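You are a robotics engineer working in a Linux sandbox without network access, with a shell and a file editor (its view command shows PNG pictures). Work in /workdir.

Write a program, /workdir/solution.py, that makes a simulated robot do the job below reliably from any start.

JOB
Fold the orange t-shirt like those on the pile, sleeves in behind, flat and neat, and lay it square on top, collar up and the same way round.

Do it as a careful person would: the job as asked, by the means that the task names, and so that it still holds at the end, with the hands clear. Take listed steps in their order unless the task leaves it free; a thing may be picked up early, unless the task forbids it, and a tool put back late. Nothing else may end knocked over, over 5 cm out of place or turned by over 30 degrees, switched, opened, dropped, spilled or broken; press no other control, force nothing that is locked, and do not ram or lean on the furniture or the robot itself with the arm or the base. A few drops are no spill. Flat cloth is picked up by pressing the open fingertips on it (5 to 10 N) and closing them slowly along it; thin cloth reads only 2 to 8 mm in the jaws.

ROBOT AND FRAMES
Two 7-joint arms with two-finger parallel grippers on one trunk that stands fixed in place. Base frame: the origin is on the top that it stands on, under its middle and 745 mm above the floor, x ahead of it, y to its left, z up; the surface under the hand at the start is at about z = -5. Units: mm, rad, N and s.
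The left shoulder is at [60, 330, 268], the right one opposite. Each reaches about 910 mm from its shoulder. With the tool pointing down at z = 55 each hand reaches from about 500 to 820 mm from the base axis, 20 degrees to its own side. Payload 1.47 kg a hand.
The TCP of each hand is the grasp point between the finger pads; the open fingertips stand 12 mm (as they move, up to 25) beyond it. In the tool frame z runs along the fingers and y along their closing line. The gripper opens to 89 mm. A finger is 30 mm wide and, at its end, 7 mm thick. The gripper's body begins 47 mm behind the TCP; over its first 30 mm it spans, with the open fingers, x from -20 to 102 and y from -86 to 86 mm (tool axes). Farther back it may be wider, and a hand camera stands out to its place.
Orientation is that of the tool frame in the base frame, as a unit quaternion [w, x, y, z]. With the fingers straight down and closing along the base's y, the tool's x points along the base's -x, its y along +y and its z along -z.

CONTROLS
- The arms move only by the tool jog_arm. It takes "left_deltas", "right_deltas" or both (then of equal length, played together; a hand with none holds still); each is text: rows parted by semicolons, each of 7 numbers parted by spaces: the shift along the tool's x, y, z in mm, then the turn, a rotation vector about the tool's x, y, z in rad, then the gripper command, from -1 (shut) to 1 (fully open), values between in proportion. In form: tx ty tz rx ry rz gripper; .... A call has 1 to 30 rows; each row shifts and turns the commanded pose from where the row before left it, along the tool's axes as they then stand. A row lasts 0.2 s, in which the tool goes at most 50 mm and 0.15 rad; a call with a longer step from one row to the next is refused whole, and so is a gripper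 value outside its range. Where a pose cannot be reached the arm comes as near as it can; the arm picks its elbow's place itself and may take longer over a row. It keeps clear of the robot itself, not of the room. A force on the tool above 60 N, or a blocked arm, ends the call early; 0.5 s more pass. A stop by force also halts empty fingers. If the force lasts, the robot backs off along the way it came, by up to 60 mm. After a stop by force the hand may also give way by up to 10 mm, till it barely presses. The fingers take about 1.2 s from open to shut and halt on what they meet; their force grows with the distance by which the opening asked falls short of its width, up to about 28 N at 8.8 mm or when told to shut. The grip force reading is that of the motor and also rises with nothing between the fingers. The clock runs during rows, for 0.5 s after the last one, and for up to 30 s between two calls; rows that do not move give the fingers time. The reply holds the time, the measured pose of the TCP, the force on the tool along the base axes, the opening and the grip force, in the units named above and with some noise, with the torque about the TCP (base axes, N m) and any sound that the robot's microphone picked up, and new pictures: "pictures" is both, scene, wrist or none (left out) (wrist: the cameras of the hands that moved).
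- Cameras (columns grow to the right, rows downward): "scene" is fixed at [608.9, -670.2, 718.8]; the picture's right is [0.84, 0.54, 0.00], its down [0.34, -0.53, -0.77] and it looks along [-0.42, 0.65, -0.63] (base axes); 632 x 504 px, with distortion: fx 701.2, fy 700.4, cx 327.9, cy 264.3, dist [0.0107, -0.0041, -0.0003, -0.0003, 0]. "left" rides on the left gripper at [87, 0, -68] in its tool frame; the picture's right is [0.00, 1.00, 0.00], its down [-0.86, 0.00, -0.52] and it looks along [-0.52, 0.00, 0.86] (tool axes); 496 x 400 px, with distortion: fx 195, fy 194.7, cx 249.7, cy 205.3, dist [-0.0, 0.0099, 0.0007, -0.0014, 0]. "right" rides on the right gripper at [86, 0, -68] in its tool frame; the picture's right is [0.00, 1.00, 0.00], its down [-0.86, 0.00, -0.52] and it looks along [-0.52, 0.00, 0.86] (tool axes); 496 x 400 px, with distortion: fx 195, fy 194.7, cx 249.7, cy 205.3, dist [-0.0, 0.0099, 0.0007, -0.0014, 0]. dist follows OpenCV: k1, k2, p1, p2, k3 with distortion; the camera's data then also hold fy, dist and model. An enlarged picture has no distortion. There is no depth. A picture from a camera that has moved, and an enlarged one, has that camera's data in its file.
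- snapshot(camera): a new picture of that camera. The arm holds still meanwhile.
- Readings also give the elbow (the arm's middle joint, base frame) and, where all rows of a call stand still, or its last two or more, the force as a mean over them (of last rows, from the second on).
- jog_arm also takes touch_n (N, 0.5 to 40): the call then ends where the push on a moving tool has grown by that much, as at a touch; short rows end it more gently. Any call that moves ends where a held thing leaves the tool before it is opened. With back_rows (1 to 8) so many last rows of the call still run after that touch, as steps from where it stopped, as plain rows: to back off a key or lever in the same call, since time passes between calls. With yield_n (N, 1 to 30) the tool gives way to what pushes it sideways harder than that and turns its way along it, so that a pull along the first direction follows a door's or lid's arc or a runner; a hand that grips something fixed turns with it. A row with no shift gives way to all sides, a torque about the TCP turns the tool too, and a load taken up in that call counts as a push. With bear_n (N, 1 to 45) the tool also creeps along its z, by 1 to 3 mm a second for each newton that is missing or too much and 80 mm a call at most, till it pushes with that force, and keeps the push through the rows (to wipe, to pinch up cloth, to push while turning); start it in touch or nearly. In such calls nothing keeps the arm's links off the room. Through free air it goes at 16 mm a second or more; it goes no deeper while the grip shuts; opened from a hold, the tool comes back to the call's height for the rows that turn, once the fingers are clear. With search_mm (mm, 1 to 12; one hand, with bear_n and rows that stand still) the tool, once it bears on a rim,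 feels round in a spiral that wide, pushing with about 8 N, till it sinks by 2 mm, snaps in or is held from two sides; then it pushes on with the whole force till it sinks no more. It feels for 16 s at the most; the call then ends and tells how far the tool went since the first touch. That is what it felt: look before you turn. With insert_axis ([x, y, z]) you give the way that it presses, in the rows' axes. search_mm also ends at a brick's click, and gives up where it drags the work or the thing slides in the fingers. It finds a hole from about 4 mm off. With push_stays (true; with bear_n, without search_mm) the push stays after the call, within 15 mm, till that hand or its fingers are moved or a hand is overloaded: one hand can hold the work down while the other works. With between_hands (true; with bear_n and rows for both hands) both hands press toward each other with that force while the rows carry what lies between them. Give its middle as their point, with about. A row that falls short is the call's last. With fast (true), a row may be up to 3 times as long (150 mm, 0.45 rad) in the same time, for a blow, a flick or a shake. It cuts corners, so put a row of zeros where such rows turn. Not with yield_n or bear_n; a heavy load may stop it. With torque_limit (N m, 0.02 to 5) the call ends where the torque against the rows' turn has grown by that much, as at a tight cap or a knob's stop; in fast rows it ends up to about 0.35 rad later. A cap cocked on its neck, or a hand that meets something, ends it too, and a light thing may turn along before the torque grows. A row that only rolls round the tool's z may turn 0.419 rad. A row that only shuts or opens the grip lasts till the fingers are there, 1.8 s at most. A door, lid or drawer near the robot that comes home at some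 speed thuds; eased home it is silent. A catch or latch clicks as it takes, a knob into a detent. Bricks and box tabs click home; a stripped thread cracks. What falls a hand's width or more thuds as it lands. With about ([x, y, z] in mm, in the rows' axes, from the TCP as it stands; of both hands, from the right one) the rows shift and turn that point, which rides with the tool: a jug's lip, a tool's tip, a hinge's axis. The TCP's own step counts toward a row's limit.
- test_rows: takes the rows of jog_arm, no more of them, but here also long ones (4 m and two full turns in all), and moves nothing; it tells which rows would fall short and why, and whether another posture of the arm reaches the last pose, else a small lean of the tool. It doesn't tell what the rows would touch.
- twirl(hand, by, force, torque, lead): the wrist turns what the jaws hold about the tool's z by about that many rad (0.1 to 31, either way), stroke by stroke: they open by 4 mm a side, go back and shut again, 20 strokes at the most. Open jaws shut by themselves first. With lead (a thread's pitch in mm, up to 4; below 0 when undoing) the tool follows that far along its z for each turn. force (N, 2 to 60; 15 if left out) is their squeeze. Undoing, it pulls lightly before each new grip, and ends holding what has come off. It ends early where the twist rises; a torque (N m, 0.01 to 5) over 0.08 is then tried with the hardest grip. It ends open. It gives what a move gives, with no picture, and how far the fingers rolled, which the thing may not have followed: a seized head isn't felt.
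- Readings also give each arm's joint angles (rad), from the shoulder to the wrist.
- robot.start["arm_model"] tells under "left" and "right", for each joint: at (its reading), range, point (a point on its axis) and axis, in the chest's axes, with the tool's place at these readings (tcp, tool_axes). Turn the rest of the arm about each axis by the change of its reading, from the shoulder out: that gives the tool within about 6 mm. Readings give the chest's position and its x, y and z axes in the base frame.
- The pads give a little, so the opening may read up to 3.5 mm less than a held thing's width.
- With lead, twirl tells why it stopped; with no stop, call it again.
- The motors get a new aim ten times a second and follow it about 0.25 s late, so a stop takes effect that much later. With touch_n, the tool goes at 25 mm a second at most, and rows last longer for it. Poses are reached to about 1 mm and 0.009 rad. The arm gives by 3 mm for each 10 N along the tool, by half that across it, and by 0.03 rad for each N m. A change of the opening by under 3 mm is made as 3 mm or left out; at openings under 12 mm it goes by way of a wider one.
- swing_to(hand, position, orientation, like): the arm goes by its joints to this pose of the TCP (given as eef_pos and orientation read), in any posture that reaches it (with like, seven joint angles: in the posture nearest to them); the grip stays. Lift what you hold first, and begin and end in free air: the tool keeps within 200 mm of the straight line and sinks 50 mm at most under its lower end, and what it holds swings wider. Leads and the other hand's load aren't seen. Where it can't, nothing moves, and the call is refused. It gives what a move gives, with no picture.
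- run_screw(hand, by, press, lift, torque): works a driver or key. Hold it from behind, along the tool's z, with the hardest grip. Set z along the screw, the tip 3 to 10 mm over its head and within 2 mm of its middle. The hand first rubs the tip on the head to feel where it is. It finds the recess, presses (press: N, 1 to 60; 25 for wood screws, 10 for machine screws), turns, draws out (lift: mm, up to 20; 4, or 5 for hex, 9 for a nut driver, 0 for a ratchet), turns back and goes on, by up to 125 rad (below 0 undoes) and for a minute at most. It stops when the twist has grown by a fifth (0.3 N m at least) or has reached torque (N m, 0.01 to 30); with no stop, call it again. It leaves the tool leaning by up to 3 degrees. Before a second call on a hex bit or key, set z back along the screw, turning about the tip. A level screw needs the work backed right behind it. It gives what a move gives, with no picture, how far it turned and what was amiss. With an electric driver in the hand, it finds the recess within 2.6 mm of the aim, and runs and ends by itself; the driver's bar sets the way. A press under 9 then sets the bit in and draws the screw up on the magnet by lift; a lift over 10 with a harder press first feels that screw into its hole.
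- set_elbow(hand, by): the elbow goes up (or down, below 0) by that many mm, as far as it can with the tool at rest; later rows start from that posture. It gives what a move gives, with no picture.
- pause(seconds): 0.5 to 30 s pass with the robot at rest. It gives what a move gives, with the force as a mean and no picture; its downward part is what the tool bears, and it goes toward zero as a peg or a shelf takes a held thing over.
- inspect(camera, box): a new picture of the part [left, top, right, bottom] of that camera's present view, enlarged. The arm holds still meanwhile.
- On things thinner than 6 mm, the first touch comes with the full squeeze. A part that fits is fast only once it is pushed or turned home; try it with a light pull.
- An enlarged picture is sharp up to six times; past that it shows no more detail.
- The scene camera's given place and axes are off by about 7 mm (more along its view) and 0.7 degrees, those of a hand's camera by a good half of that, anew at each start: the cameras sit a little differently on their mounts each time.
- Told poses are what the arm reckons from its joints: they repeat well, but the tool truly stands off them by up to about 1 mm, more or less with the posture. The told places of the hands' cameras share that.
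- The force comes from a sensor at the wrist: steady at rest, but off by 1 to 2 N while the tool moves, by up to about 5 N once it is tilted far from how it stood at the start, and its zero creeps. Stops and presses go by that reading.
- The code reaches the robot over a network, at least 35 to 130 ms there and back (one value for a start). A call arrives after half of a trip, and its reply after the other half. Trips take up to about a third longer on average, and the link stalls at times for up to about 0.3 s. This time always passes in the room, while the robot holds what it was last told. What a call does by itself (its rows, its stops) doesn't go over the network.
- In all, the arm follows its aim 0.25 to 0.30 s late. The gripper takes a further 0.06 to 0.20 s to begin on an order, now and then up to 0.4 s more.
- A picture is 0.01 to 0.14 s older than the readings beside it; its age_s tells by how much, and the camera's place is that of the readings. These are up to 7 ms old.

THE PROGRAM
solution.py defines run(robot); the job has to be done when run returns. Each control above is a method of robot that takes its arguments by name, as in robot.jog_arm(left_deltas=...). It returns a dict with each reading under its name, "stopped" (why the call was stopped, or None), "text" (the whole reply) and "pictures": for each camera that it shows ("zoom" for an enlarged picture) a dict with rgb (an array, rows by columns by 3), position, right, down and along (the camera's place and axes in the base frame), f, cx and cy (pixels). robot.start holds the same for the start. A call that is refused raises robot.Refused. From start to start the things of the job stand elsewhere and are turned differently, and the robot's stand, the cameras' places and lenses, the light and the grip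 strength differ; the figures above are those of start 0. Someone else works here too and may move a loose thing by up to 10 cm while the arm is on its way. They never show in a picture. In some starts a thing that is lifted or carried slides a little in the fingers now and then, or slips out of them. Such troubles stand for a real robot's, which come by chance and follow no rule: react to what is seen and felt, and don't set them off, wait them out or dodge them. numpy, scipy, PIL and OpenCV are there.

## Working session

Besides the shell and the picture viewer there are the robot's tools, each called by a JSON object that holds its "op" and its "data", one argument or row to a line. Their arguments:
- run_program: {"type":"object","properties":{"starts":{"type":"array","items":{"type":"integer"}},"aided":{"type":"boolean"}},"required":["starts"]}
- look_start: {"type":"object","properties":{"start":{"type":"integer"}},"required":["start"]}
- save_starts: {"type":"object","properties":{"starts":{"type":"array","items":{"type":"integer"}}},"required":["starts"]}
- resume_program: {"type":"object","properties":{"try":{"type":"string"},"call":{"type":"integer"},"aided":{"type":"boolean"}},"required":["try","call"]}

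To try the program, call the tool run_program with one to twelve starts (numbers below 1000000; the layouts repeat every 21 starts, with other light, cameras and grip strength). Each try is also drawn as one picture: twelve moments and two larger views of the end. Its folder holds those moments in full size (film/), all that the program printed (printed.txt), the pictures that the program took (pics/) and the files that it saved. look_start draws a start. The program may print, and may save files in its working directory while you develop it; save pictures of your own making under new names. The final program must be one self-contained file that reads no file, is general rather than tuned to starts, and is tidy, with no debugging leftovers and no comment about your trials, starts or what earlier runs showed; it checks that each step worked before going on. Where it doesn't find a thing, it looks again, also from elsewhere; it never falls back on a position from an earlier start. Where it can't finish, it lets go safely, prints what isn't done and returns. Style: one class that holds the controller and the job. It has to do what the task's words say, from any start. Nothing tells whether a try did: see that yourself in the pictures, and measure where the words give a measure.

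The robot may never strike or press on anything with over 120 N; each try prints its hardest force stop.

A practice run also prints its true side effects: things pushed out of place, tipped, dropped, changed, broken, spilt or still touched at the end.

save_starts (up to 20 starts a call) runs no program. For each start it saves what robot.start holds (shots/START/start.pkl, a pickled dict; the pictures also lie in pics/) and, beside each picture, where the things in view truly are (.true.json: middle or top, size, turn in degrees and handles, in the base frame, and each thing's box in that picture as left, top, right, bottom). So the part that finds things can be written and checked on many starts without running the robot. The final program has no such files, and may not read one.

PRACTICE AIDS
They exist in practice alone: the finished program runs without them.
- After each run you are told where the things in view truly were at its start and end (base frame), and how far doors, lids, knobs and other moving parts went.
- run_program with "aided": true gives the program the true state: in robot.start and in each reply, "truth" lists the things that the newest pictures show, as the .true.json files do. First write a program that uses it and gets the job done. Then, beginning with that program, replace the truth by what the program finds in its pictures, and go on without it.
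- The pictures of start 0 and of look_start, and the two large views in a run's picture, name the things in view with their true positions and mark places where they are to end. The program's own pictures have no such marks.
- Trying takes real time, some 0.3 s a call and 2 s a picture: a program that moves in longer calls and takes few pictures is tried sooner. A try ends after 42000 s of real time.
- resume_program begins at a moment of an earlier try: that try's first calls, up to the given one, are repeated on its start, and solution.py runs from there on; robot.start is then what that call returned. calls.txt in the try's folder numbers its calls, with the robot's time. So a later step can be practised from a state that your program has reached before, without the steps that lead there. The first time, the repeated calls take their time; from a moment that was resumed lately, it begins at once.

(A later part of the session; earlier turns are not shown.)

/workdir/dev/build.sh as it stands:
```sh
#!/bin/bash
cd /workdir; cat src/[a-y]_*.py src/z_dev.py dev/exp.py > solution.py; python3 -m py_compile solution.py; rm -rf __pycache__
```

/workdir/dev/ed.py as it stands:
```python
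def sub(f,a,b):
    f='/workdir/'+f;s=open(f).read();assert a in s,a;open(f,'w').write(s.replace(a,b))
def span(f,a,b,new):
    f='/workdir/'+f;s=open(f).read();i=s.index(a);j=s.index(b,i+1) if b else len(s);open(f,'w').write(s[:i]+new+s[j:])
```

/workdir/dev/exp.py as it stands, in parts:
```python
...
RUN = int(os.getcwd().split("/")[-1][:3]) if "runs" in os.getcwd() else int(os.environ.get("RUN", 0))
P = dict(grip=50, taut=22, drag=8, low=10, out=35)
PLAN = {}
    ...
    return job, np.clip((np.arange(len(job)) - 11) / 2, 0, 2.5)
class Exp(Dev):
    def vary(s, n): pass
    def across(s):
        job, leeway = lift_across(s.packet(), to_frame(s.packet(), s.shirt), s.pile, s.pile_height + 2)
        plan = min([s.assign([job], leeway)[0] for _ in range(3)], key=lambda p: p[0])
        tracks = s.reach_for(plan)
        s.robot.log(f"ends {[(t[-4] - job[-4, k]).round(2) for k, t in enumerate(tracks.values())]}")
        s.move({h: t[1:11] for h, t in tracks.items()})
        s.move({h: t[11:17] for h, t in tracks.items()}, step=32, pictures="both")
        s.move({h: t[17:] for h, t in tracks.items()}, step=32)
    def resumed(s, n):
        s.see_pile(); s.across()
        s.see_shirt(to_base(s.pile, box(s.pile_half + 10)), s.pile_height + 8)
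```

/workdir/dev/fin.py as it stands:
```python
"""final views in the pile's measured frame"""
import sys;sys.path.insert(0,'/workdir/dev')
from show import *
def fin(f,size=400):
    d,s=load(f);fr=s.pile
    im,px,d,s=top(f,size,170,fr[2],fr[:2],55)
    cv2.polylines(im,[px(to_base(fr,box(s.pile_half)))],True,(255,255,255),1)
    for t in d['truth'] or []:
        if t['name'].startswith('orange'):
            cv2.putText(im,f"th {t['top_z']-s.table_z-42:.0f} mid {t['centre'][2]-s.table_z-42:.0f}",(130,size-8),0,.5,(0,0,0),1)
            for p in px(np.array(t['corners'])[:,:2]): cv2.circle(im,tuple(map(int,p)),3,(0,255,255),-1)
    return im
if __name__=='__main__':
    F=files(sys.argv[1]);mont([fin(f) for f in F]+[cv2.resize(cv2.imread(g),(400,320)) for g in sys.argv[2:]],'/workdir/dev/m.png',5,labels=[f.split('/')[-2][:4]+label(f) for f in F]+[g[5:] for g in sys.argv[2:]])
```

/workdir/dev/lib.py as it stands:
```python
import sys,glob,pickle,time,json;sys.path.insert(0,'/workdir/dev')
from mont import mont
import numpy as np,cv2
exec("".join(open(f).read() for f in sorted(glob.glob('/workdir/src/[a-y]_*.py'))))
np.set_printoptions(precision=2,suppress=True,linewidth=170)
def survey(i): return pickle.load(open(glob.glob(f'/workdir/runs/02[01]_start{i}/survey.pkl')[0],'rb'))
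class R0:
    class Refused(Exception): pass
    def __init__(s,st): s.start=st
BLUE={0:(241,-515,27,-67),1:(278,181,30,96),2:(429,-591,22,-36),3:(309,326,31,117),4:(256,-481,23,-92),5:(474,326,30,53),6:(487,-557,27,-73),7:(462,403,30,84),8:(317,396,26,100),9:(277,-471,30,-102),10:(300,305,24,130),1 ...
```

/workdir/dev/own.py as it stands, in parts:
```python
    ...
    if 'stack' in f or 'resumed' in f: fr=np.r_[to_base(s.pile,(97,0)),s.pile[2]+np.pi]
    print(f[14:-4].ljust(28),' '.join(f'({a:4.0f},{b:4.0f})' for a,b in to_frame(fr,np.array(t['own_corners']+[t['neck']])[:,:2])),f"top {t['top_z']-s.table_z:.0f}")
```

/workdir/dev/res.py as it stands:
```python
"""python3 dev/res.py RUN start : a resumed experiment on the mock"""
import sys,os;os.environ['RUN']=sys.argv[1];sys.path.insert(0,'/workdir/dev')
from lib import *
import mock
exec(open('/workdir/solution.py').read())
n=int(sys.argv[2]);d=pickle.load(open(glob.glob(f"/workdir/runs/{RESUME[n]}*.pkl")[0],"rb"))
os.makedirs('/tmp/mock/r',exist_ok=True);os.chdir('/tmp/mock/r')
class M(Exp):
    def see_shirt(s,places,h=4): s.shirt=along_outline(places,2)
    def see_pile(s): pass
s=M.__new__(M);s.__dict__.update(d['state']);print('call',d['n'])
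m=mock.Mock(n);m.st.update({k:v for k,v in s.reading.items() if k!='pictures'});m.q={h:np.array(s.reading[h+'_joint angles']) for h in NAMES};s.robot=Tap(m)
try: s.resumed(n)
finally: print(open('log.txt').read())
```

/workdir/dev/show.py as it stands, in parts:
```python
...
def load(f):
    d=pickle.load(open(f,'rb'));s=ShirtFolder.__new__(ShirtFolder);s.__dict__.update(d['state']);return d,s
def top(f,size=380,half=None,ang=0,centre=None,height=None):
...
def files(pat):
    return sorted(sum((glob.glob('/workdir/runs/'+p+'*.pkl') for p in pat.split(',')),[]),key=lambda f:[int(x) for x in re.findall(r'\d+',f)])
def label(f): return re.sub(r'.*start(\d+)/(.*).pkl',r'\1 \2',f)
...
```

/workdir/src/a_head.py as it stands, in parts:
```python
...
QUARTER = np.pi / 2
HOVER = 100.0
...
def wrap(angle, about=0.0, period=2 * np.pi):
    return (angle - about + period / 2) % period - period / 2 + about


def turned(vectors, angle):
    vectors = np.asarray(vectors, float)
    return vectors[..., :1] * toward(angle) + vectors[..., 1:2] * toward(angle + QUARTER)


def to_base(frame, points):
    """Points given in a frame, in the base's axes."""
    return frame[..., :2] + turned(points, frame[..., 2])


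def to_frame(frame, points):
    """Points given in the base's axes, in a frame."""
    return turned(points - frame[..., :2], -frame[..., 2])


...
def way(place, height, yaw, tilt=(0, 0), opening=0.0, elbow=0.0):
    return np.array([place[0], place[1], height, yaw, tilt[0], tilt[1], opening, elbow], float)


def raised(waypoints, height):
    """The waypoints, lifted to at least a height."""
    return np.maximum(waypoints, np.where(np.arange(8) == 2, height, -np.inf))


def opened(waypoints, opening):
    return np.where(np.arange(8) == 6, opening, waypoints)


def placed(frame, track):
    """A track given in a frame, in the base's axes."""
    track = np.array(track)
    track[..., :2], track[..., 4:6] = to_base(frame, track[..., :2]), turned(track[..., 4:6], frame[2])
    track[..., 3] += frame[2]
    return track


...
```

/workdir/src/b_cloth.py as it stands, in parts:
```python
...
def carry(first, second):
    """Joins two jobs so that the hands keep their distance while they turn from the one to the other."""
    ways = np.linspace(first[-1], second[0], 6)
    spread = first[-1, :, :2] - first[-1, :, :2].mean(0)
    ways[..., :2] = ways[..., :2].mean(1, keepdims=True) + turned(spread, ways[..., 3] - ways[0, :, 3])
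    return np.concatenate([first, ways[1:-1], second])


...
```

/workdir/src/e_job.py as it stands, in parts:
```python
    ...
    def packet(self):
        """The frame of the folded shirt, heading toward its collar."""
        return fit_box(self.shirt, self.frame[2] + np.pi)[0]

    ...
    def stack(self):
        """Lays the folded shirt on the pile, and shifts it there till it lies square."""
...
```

View /workdir/dev/m.png

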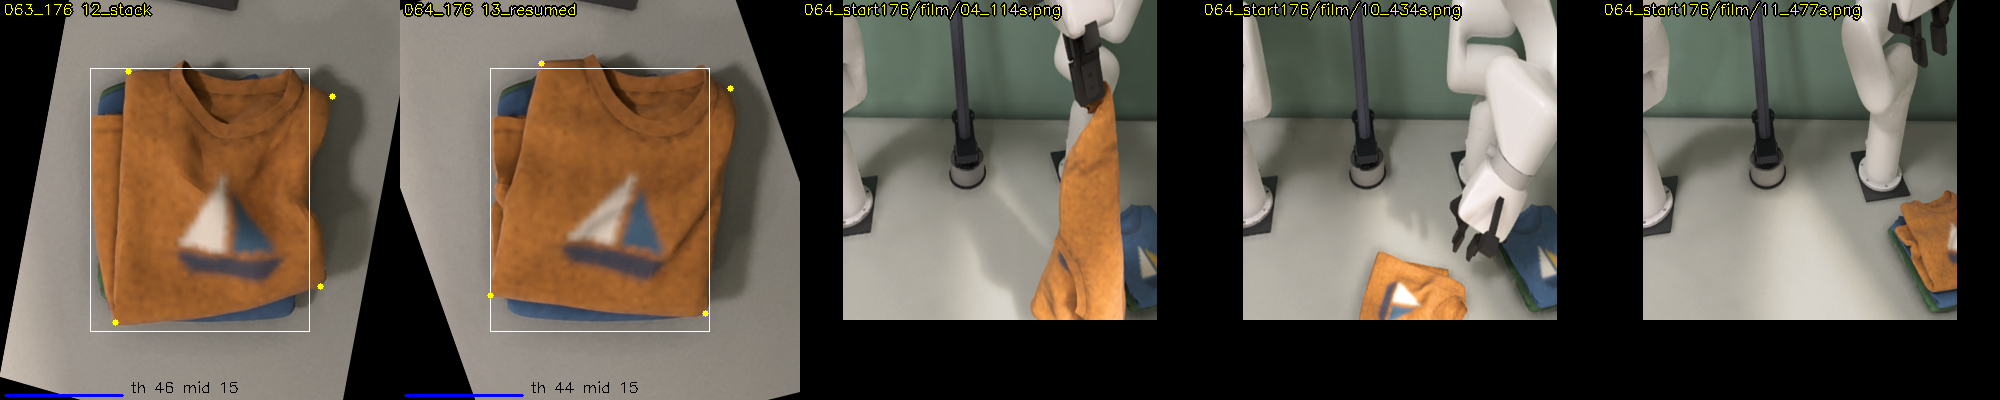

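View /workdir/runs/064_start176/film.png

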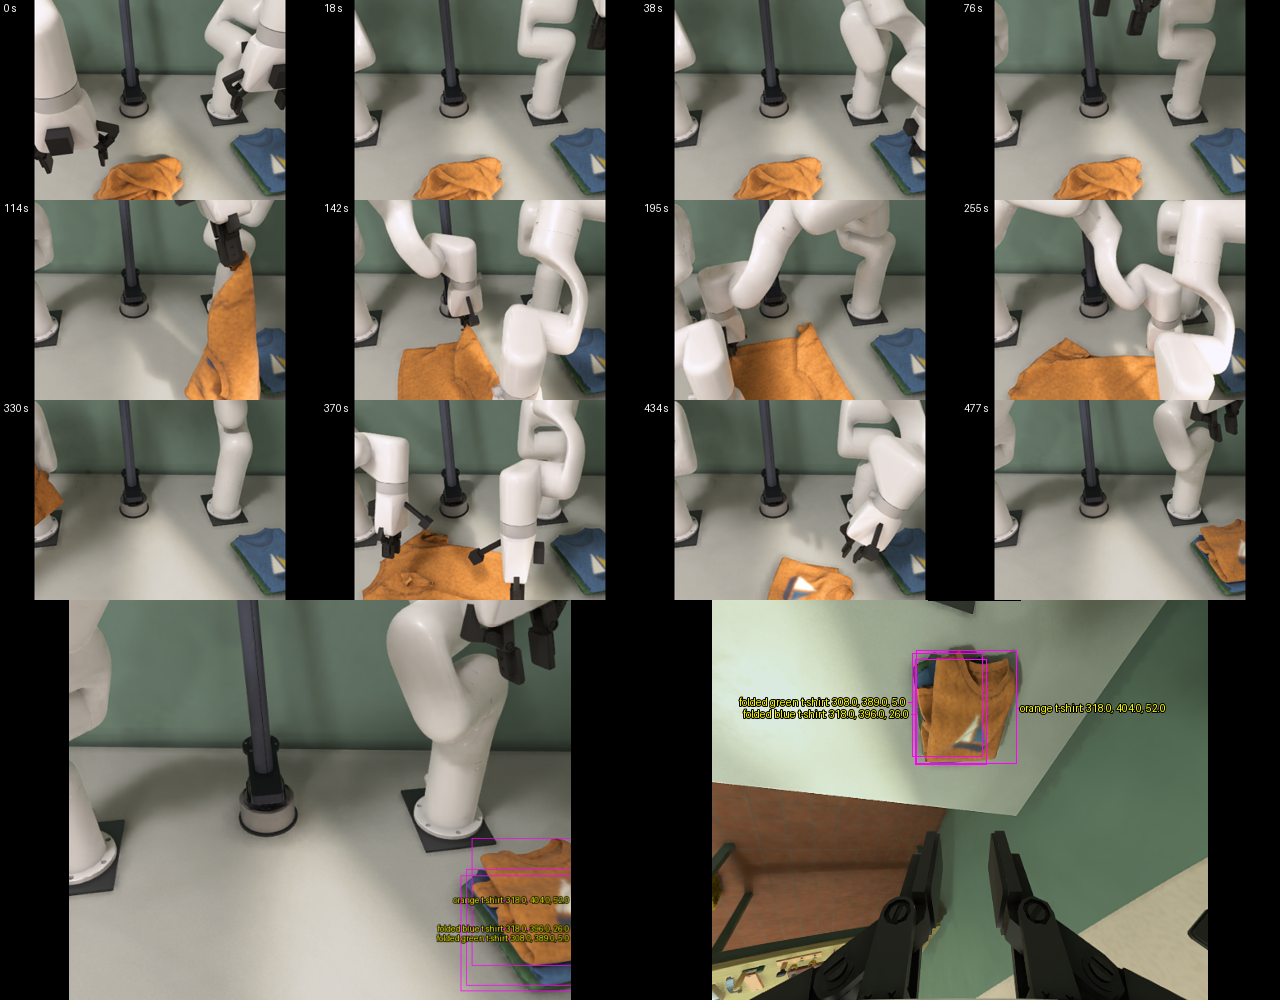

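```bash
cd /workdir && cat > dev/fd.py <<'E'
"""flat, strip and packet in the strip's frame, with the hands' points"""
import sys;sys.path.insert(0,'/workdir/dev')
from show import *
R=[[],[],[]]
for f in files(sys.argv[1]):
    d,s=load(f);fr=s.frame;A=sorted(glob.glob(f.rsplit('/',1)[0]+'/*.pkl'));k=A.index(f)
    for row,g,c,h in((0,A[max(k-3,0)],215,4),(1,A[k-1],215,8),(2,f,100,16)):
        im,px,_,_=top(g,480,250,fr[2]+np.pi,to_base(fr,(215,0)),h)
        if row:
            for t in s.under_way.values():
                for p in px(t[[2,-5],:2]): cv2.circle(im,tuple(map(int,p)),3,(255,0,0),-1)
        if row==2: cv2.polylines(im,[px(s.shirt)],True,(255,255,255),1);im=im[:270]
        im=np.ascontiguousarray(im[:,110:370] if row else cv2.resize(im,(260,260),interpolation=cv2.INTER_AREA));cv2.putText(im,label(g),(2,14),0,.45,(0,255,255),1);R[row].append(im)
cv2.imwrite('/workdir/dev/m.png',np.vstack([np.hstack(r) for r in R]))
E
python3 dev/fd.py '063_start169/08,063_start170/08,063_start173/08,063_start176/10,063_start178/08,063_start180/08,063_start187/08'
```

```text
(no output)
```

View /workdir/dev/m.png

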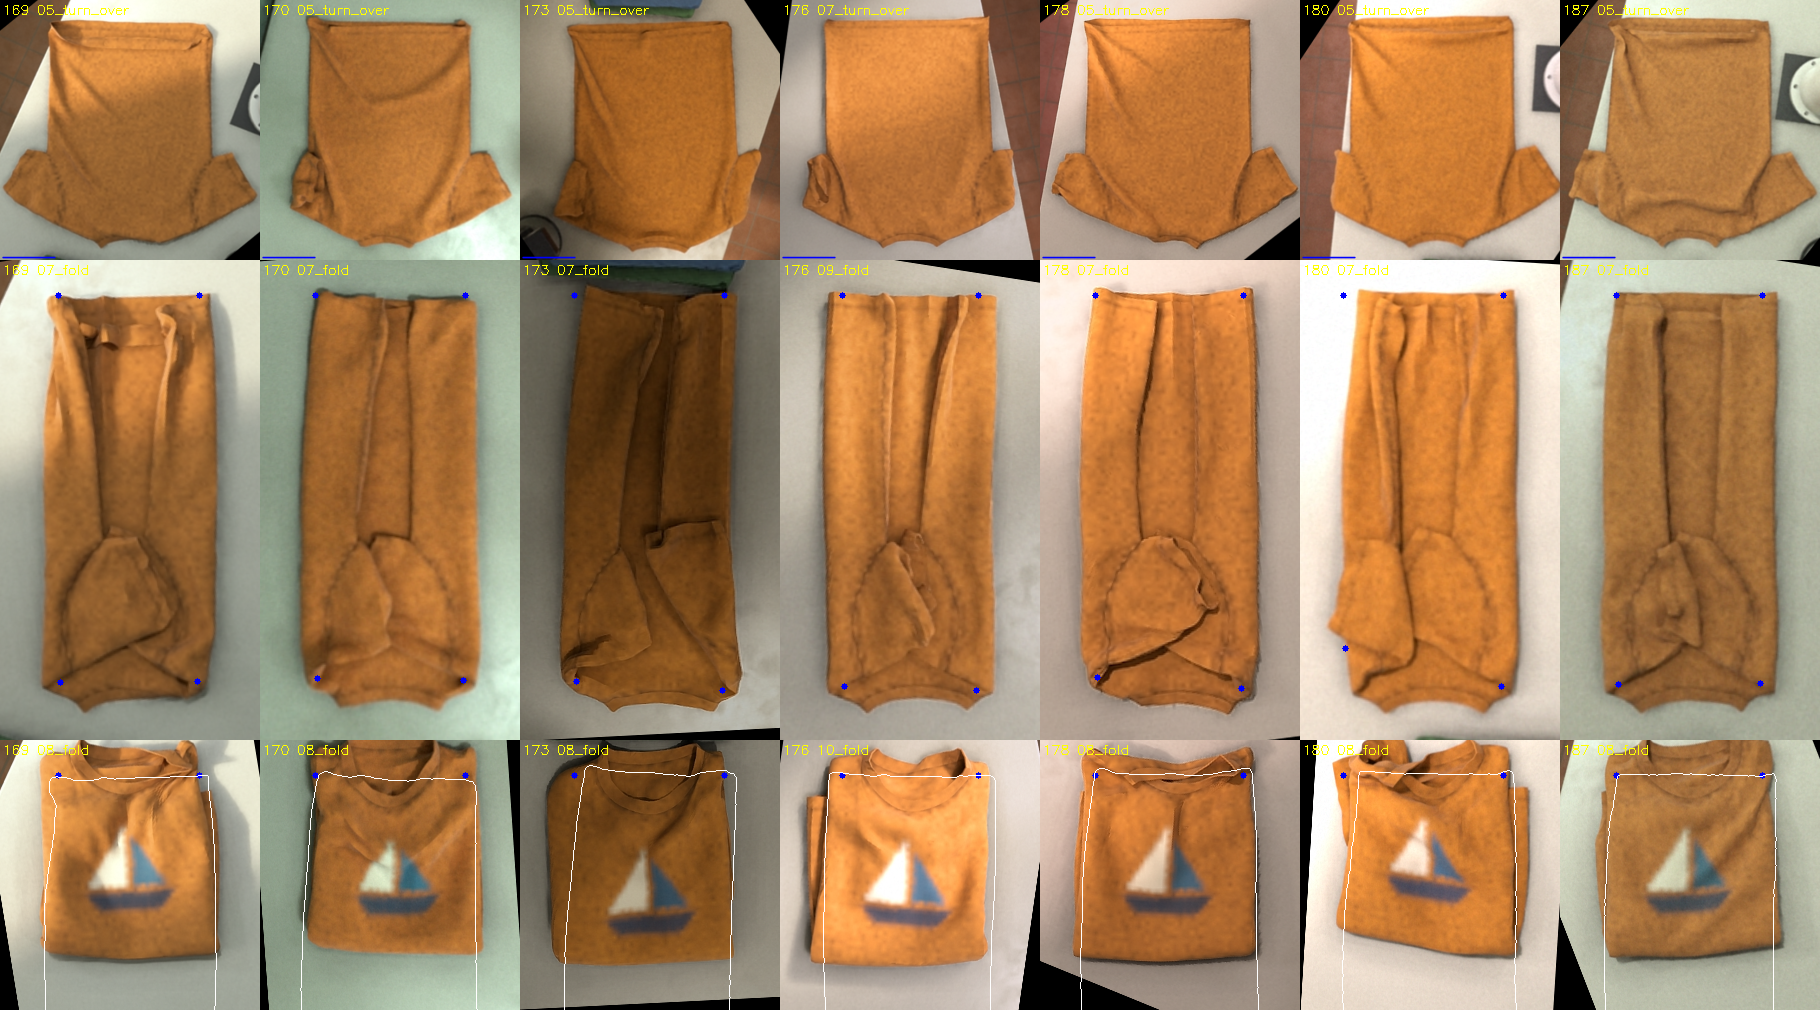

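```bash
cd /workdir && cat > /tmp/oc.py <<'E'
import sys;sys.path.insert(0,'/workdir/dev')
from show import *
for f in files(sys.argv[1]):
    d,s=load(f);fr=s.frame;A=sorted(glob.glob(f.rsplit('/',1)[0]+'/*.pkl'));k=A.index(f)
    for g in A[max(0,k-3):k+2]:
        e,_=load(g)
        for t in e['truth'] or []:
            if t['name'].startswith('orange'): print(label(g)[:12],'cam',e['hand'],'own',to_frame(fr,np.array(t['own_corners'])[:2,:2]).round().astype(int).tolist(),'corners',to_frame(fr,np.array(t['corners'])[:,:2]).round().astype(int).tolist(),'top',round(t['top_z']-s.table_z))
    print('   tracks',[(h,to_frame(fr,t[[1,-5],:2]).round().tolist(),round(wrap(t[1,3]-fr[2]-QUARTER,0,np.pi),2),turned(t[1,4:6],-fr[2]).round(2).tolist()) for h,t in s.under_way.items()])
E
python3 /tmp/oc.py '063_start169/08,063_start170/08,063_start176/10,063_start178/08,063_start187/08'
```

```text
169 05_turn_ cam 1 own [[11, -151], [29, 134]] corners [[11, -151], [353, -223], [341, 244], [13, 143]] top 25
169 06_fold cam 1 own [[8, -154], [29, 33]] corners [[8, -154], [332, -247], [423, 50], [4, 86]] top 38
169 07_fold cam 1 own [[9, -71], [26, 32]] corners [[13, -86], [413, -93], [417, 66], [-3, 83]] top 38
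169 08_fold cam 1 own [[21, -65], [44, 41]] corners [[-17, -96], [184, -92], [189, 86], [-32, 64]] top 44
169 09_see_p cam 0 own [[21, -65], [44, 41]] corners [[-17, -96], [184, -92], [189, 86], [-32, 64]] top 44
   tracks [(0, [[404.0, 71.0], [2.0, 73.0]], np.float64(-0.02), [-0.05, -0.18]), (1, [[406.0, -73.0], [2.0, -75.0]], np.float64(-0.02), [0.02, 0.19])]
170 05_turn_ cam 1 own [[6, -154], [20, 139]] corners [[340, 235], [16, 155], [6, -154], [365, -189]] top 36
170 06_fold cam 1 own [[3, -153], [17, 18]] corners [[421, 69], [6, 77], [3, -153], [358, -191]] top 35
170 07_fold cam 1 own [[9, -7], [18, 27]] corners [[412, 85], [9, 88], [1, -72], [408, -82]] top 38
170 08_fold cam 1 own [[22, -4], [32, 34]] corners [[182, 97], [-27, 89], [-21, -77], [177, -83]] top 46
170 09_see_p cam 1 own [[22, -4], [32, 34]] corners [[182, 97], [-27, 89], [-21, -77], [177, -83]] top 46
   tracks [(1, [[403.0, 77.0], [2.0, 79.0]], np.float64(0.0), [0.01, -0.19]), (0, [[402.0, -76.0], [2.0, -78.0]], np.float64(0.15), [-0.01, 0.16])]
176 07_turn_ cam 0 own [[-2, -158], [-3, 151]] corners [[-3, 151], [-2, -158], [365, -201], [365, 190]] top 30
176 08_fold cam 1 own [[-1, -159], [2, 51]] corners [[-1, 87], [-1, -159], [365, -200], [422, 82]] top 31
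176 09_fold cam 1 own [[2, -28], [6, 50]] corners [[3, 89], [-2, -85], [419, -84], [417, 87]] top 38
176 10_fold cam 0 own [[19, -51], [16, 35]] corners [[-12, 84], [-18, -82], [194, -102], [192, 75]] top 40
176 11_see_p cam 0 own [[19, -51], [16, 35]] corners [[-12, 84], [-18, -82], [194, -102], [192, 75]] top 40
   tracks [(1, [[414.0, 70.0], [2.0, 72.0]], np.float64(0.02), [-0.02, -0.28]), (0, [[410.0, -69.0], [2.0, -71.0]], np.float64(-0.02), [0.0, 0.17])]
178 05_turn_ cam 1 own [[8, -164], [4, 154]] corners [[8, -164], [334, -223], [328, 243], [4, 154]] top 25
178 06_fold cam 1 own [[3, -162], [4, 14]] corners [[3, -162], [326, -236], [441, 46], [-1, 77]] top 41
178 07_fold cam 1 own [[11, -13], [4, 24]] corners [[-4, -78], [405, -80], [439, 64], [-2, 86]] top 41
178 08_fold cam 1 own [[30, -22], [21, 22]] corners [[-19, -87], [192, -99], [185, 87], [-27, 82]] top 40
178 09_see_p cam 0 own [[30, -22], [21, 22]] corners [[-19, -87], [192, -99], [185, 87], [-27, 82]] top 40
   tracks [(0, [[412.0, 75.0], [2.0, 77.0]], np.float64(-0.03), [-0.0, -0.17]), (1, [[401.0, -76.0], [2.0, -78.0]], np.float64(0.0), [0.0, 0.18])]
187 05_turn_ cam 1 own [[17, -158], [13, 139]] corners [[8, -153], [339, -230], [339, 239], [7, 147]] top 26
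187 06_fold cam 1 own [[6, -149], [16, 44]] corners [[-1, -143], [326, -240], [424, 70], [3, 97]] top 25
187 07_fold cam 1 own [[15, -30], [14, 34]] corners [[0, -78], [419, -88], [416, 89], [-1, 89]] top 32
187 08_fold cam 1 own [[30, -48], [24, 20]] corners [[-21, -85], [190, -82], [177, 92], [-34, 81]] top 41
187 09_see_p cam 0 own [[30, -48], [24, 20]] corners [[-21, -85], [190, -82], [177, 92], [-34, 81]] top 41
   tracks [(0, [[406.0, 73.0], [2.0, 75.0]], np.float64(0.07), [-0.05, -0.13]), (1, [[408.0, -75.0], [2.0, -77.0]], np.float64(-0.01), [-0.03, 0.25])]
```

```bash
cd /workdir && python3 - <<'E'
import sys;sys.path.insert(0,'/workdir/dev')
from ed import *
span('dev/exp.py','P = dict(','class Exp','''P = dict(grip=15, slack=0, taut=9, low=12, out=38, rise=90, widest=64, tilt=.42)
PLAN = {}
P.update(PLAN.get(RUN, {}))
def scoop2(side, half, along):
    track = []; tilt = P["tilt"]; widest = P["widest"]; deep = (widest - 20) * np.cos(tilt) - 11
    for share in np.linspace(0, 1, 9):
        o = widest + (20 - widest) * share
        short = 55 - np.sqrt(55 ** 2 - (o / 2 - 8.6) ** 2)
        inward = -10 + (10 + deep) * share + o / 2 * np.cos(tilt) + short * np.sin(tilt)
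        height = max((o / 2 + 6) * np.sin(tilt), 9 - o / 2 * np.sin(tilt)) - short * np.cos(tilt)
        track.append(way((along, side * (half - inward)), height, 0, (0, -tilt * side), o))
    return np.array([raised(track[0], HOVER)] + track + [opened(track[-1], 0)])
def lift_across(packet, outline, goal, step_up):
    grip, up, down = P["grip"], [], []
    chest = outline[np.abs(outline[:, 0] - grip) < 15, 1]
    for side in (1, -1):
        sc = scoop2(side, (side * chest).max(), grip)
        at = lambda d, z, o=0: sc[-1] + way((0, side * d), z, 0, opening=o)
        up.append([*sc, at(0, 15), at(0, 40), *[at(-P["slack"], step_up + P["rise"])] * 4])
        down.append([at(-P["slack"], step_up + P["rise"]), at(0, step_up + 40), at(P["taut"], step_up + P["low"] - 6),
                     *(at(P["taut"] + d, step_up + P["low"] - 4 + z, 30) for d, z in ((0, 0), (P["out"], 0), (P["out"], 60)))])
    up, down = placed(packet, np.stack(up, 1)), placed(np.r_[goal[:2], wrap(goal[2], packet[2])], np.stack(down, 1))
    job = carry(up, down)
    return job, np.clip((np.arange(len(job)) - 11) / 2, 0, 2.5)
''')
E
dev/build.sh; python3 dev/res.py 65 176 2>&1 | cut -c1-150 | grep -v "swing\|settle"
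```

```text
call 118
#0 [0s t=0.0] HOLD room=30 cost=1 1:[315.0, 109.0] yaw=1.2 tilt=0.42,0.42 j3=0.0 0:[450.0, 57.0] yaw=-1.9 tilt=0.42,0.42 j3=0.6
#4 [1s t=448.0] ends [array([ 0.  ,  0.  ,  0.  , -6.09,  0.  ,  0.  ,  0.  ,  0.  ]), array([ 0.  ,  0.  ,  0.  , -9.42,  0.  ,  0.  ,  0.  ,  0.58])
#5 [1s t=450.9]   move<across<resumed<<module>  443 59 24 o=4.5 F=-0 -0 0 q=0.1 0.7 0.5 1.8 -0.3 1.2 -1.2 | 321 107 24 o=4.5 F=0 0 -0 q=1.2 0.5 -0.0 2
#6 [1s t=453.0]   move<across<resumed<<module>  443 59 156 o=4.5 F=-0 -0 0 q=0.1 0.5 0.6 1.7 -0.1 1.5 -1.2 | 321 107 156 o=4.5 F=0 0 -0 q=1.2 0.2 0.0 
#7 [1s t=459.3]   move<across<resumed<<module>  285 504 134 o=30.001900000000003 F=-0 -0 0 q=-0.8 -0.3 -0.1 2.6 0.3 1.1 -0.9 | 327 282 134 o=30.001900
```

{"op": "resume_program", "data": {
  "try": "063_start176",
  "call": 118,
  "aided": true
}}

```text
start 176: the program ran to its end; ended at 475 s after 12 calls; force stops 0; side effects: none; picture: runs/065_start176/film.png
truly, at the start (base frame, mm): orange t-shirt middle [347.0, 0.0, 21.0], its own corners (two of the hem, then the upper outer ends) [[331.0, 11.0, -4.0], [351.0, -53.0, -3.0], [363.0, -93.0, 1.0], [301.0, 88.0, -4.0]], the middle of its top edge [320.0, -111.0, -3.0], 24% lying open; folded blue t-shirt middle [317.0, 396.0, 26.0], turned 100.0 degrees; folded green t-shirt middle [308.0, 389.0, 5.0], turned 97.0 degrees
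truly, at the end (base frame, mm): orange t-shirt middle [321.0, 398.0, 52.0], its own corners (two of the hem, then the upper outer ends) [[258.0, 340.0, 51.0], [240.0, 437.0, 50.0], [321.0, 442.0, 51.0], [277.0, 410.0, 42.0]], the middle of its top edge [213.0, 396.0, 38.0], 26% lying open
```

```bash
cd /workdir; cut -c1-200 runs/065_start176/log.txt | grep -v "swing\|settle" | sed 's/ q=[-0-9. ]*//g'; python3 dev/fin.py '064_start176/13,065_start176/13' runs/065_start176/pics/*_{left,right,scene}.png
```

```text
#119 [2s t=None] LOOK 12_see_pile z=-5.5 own=[[367, 148, 8], [448, 119, 12], [416, 40, 10], [412, 95, 2]] neck=[436, 156, -3] open=0.28 top=35.0
#119 [3s t=None] HOLD room=30 cost=2 1:[315.0, 109.0] yaw=1.2 tilt=0.42,0.40 j3=-0.3 0:[450.0, 57.0] yaw=1.2 tilt=0.42,0.41 j3=0.4
#123 [12s t=455.4] ends [array([ 0.  ,  0.  ,  0.  , -6.28,  0.01, -0.02,  0.  , -0.29]), array([ 0.  ,  0.  ,  0.  , -6.44, -0.08,  0.  ,  0.  ,  0.4 ])]
#124 [60s t=459.1]   move<across<resumed<run<<module>  444 58 26 o=8.0 F=-1 1 6| 322 107 26 o=10.4 F=2 -1 5
#125 [107s t=461.4]   move<across<resumed<run<<module>  446 60 153 o=7.7 F=-1 0 0| 320 106 155 o=9.6 F=1 -0 -0
#126 [230s t=468.0]   move<across<resumed<run<<module>  287 505 132 o=30.4 F=-0 -0 0| 326 283 135 o=30.4 F=0 0 -0
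#130 [236s t=None] LOOK 13_resumed z=-5.5 own=[[258, 340, 51], [240, 437, 50], [321, 442, 51], [277, 410, 42]] neck=[213, 396, 38] open=0.26 top=83.0
```

View /workdir/dev/m.png

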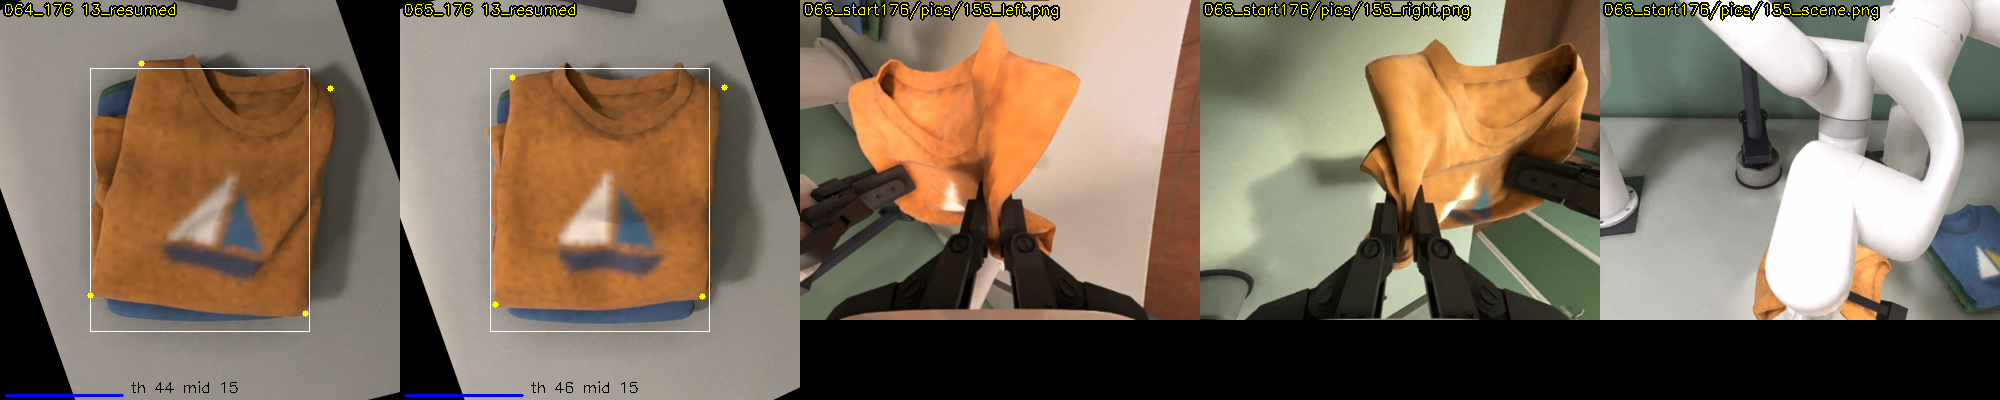

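```bash
cd /workdir && python3 - <<'E'
import sys;sys.path.insert(0,'/workdir/dev')
from ed import *
sub('dev/exp.py','PLAN = {}','PLAN = {66: dict(slack=6, draw=35, grip=12)}')
sub('dev/exp.py','at = lambda d, z, o=0: sc[-1] + way((0, side * d), z, 0, opening=o)','at = lambda d, z, o=0, x=0: sc[-1] + way((x, side * d), z, 0, opening=o)')
sub('dev/exp.py','down.append([at(-P["slack"], step_up + P["rise"]), at(0, step_up + 40), ','down.append([at(-P["slack"], step_up + P["rise"], 0, -P["draw"]), at(-P["slack"], step_up + 50, 0, -P["draw"]), at(0, step_up + 22, 0, -10), ')
E
dev/build.sh; python3 dev/res.py 66 176 2>&1 | cut -c1-150 | grep HOLD
```

```text
#0 [0s t=0.0] HOLD room=28 cost=0 1:[314.0, 107.0] yaw=1.2 tilt=0.42,0.42 j3=-0.2 0:[448.0, 54.0] yaw=-1.9 tilt=0.42,0.42 j3=0.3
```

{"op": "resume_program", "data": {
  "try": "063_start176",
  "call": 118,
  "aided": true
}}

```text
start 176: the program ran to its end; ended at 473 s after 14 calls; force stops 0; side effects: none; picture: runs/066_start176/film.png
truly, at the start (base frame, mm): orange t-shirt middle [347.0, 0.0, 21.0], its own corners (two of the hem, then the upper outer ends) [[331.0, 11.0, -4.0], [351.0, -53.0, -3.0], [363.0, -93.0, 1.0], [301.0, 88.0, -4.0]], the middle of its top edge [320.0, -111.0, -3.0], 24% lying open; folded blue t-shirt middle [317.0, 396.0, 26.0], turned 100.0 degrees; folded green t-shirt middle [308.0, 389.0, 5.0], turned 97.0 degrees
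truly, at the end (base frame, mm): orange t-shirt middle [329.0, 400.0, 51.0], its own corners (two of the hem, then the upper outer ends) [[263.0, 343.0, 51.0], [244.0, 434.0, 50.0], [325.0, 446.0, 49.0], [285.0, 412.0, 42.0]], the middle of its top edge [216.0, 395.0, 38.0], 28% lying open; folded blue t-shirt middle [318.0, 396.0, 26.0], turned 100.0 degrees; folded green t-shirt middle [308.0, 389.0, 5.0], turned 97.0 degrees
```

```bash
cd /workdir; cut -c1-200 runs/066_start176/log.txt | grep -v "swing\|settle" | sed 's/ q=[-0-9. ]*//g' | tail -5; python3 dev/fin.py '065_start176/13,066_start176/13' runs/066_start176/pics/*_{left,right,scene}.png
```

```text
#125 [11s t=452.4] ends [array([ 0.  ,  0.  ,  0.  , -6.28,  0.  ,  0.  ,  0.  , -0.2 ]), array([ 0.  ,  0.  ,  0.  , -9.42,  0.  ,  0.  ,  0.  ,  0.26])]
#126 [64s t=456.8]   move<across<resumed<run<<module>  442 56 26 o=8.3 F=-1 1 6| 322 104 26 o=10.4 F=1 -1 5
#127 [104s t=459.0]   move<across<resumed<run<<module>  436 59 154 o=7.7 F=-0 0 -0| 323 102 154 o=9.6 F=0 0 -0
#128 [206s t=465.8]   move<across<resumed<run<<module>  287 505 132 o=29.6 F=-0 -0 0| 329 284 135 o=30.1 F=0 0 0
#132 [212s t=None] LOOK 13_resumed z=-5.5 own=[[263, 343, 51], [244, 434, 50], [325, 446, 49], [285, 412, 42]] neck=[216, 395, 38] open=0.28 top=73.0
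```

View /workdir/dev/m.png

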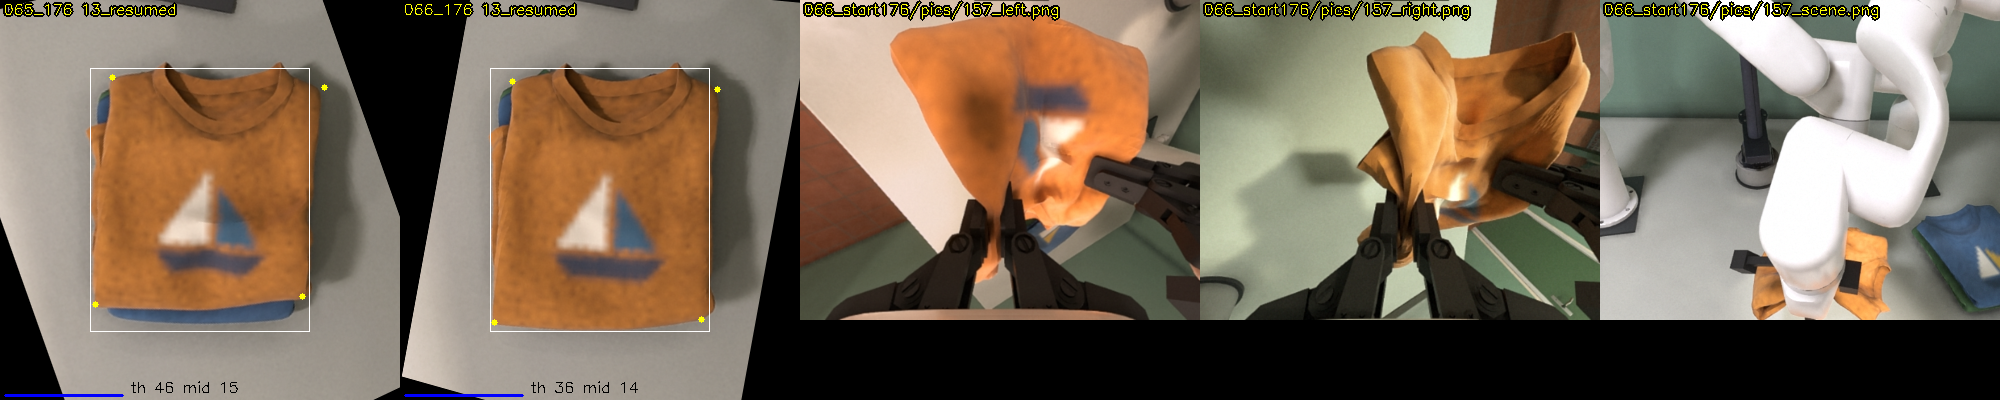

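```bash
cd /workdir && cp dev/exp.py dev/exp066.py && python3 - <<'E'
import sys;sys.path.insert(0,'/workdir/dev')
from ed import *
sub('dev/exp.py','PLAN = {66: dict(slack=6, draw=35, grip=12)}','P.update(slack=6, draw=35, grip=12, short=55, h=30)\nPLAN = {}')
sub('dev/exp.py','''    up, down = placed(packet''','''        d = np.array(down[-1]); off = way((0, P["short"]), 0, 0)
        if side == 1: down[-1] = np.vstack([d, d[-1:].repeat(6, 0)]) + off
        else: down[-1] = np.vstack([d[:4] + off, d[3:4].repeat(3, 0) + off, d[3] + off + way((0, 0), P["h"], 0), d[3] + way((0, 8), P["h"], 0), d[3:]])
    up, down = placed(packet''')
E
dev/build.sh; python3 dev/res.py 67 176 2>&1 | cut -c1-150 | grep -v "swing\|settle"
```

```text
call 118
#0 [0s t=0.0] HOLD room=29 cost=0 1:[314.0, 107.0] yaw=1.2 tilt=0.42,0.42 j3=-0.2 0:[448.0, 54.0] yaw=-1.9 tilt=0.42,0.42 j3=0.3
#4 [1s t=448.0] ends [array([ 0.  ,  0.  ,  0.  , -6.28,  0.  ,  0.  ,  0.  , -0.2 ]), array([ 0.  ,  0.  ,  0.  , -9.42,  0.  ,  0.  ,  0.  ,  0.26])
#5 [1s t=450.9]   move<across<resumed<<module>  442 57 24 o=4.5 F=-0 -0 0 q=0.4 0.6 0.2 1.8 -0.1 1.2 -1.3 | 320 104 24 o=4.5 F=0 0 -0 q=1.4 0.5 -0.2 2
#6 [1s t=453.0]   move<across<resumed<<module>  437 59 156 o=4.5 F=-0 -0 0 q=0.3 0.4 0.3 1.7 -0.0 1.4 -1.3 | 325 102 156 o=4.5 F=0 0 -0 q=1.4 0.2 -0.2
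#7 [1s t=459.5]   move<across<resumed<<module>  306 413 72 o=4.5 F=-0 -0 0 q=-0.2 -0.3 -0.4 2.9 0.4 0.8 -0.7 | 340 229 134 o=30.001900000000003 F=0 0 
#8 [1s t=461.8]   move<across<resumed<<module>  288 504 134 o=30.001900000000003 F=-0 -0 0 q=-0.4 -0.3 -0.5 2.6 0.2 1.1 -0.8 | 340 229 134 o=30.001900
```

{"op": "resume_program", "data": {
  "try": "063_start176",
  "call": 118,
  "aided": true
}}

```text
start 176: the program ran to its end; ended at 477 s after 15 calls; force stops 0; side effects: none; picture: runs/067_start176/film.png
truly, at the start (base frame, mm): orange t-shirt middle [347.0, 0.0, 21.0], its own corners (two of the hem, then the upper outer ends) [[331.0, 11.0, -4.0], [351.0, -53.0, -3.0], [363.0, -93.0, 1.0], [301.0, 88.0, -4.0]], the middle of its top edge [320.0, -111.0, -3.0], 24% lying open; folded blue t-shirt middle [317.0, 396.0, 26.0], turned 100.0 degrees; folded green t-shirt middle [308.0, 389.0, 5.0], turned 97.0 degrees
truly, at the end (base frame, mm): orange t-shirt middle [324.0, 403.0, 50.0], its own corners (two of the hem, then the upper outer ends) [[255.0, 344.0, 51.0], [241.0, 445.0, 50.0], [322.0, 450.0, 50.0], [278.0, 416.0, 42.0]], the middle of its top edge [211.0, 411.0, 38.0], 29% lying open; folded blue t-shirt middle [317.0, 396.0, 26.0], turned 100.0 degrees
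```

```bash
cd /workdir; cut -c1-200 runs/067_start176/log.txt | grep -v "swing\|settle" | sed 's/ q=[-0-9. ]*//g' | tail -3; python3 dev/fin.py '066_start176/13,067_start176/13'
```

```text
#128 [218s t=467.2]   move<across<resumed<run<<module>  305 413 72 o=7.7 F=0 -1 2| 339 229 134 o=29.6 F=0 -0 0
#129 [248s t=469.6]   move<across<resumed<run<<module>  287 505 134 o=30.4 F=-0 0 -0| 340 230 135 o=29.6 F=0 0 0
#133 [254s t=None] LOOK 13_resumed z=-5.5 own=[[255, 344, 51], [241, 445, 50], [322, 450, 50], [278, 416, 42]] neck=[211, 411, 38] open=0.29 top=76.0
```

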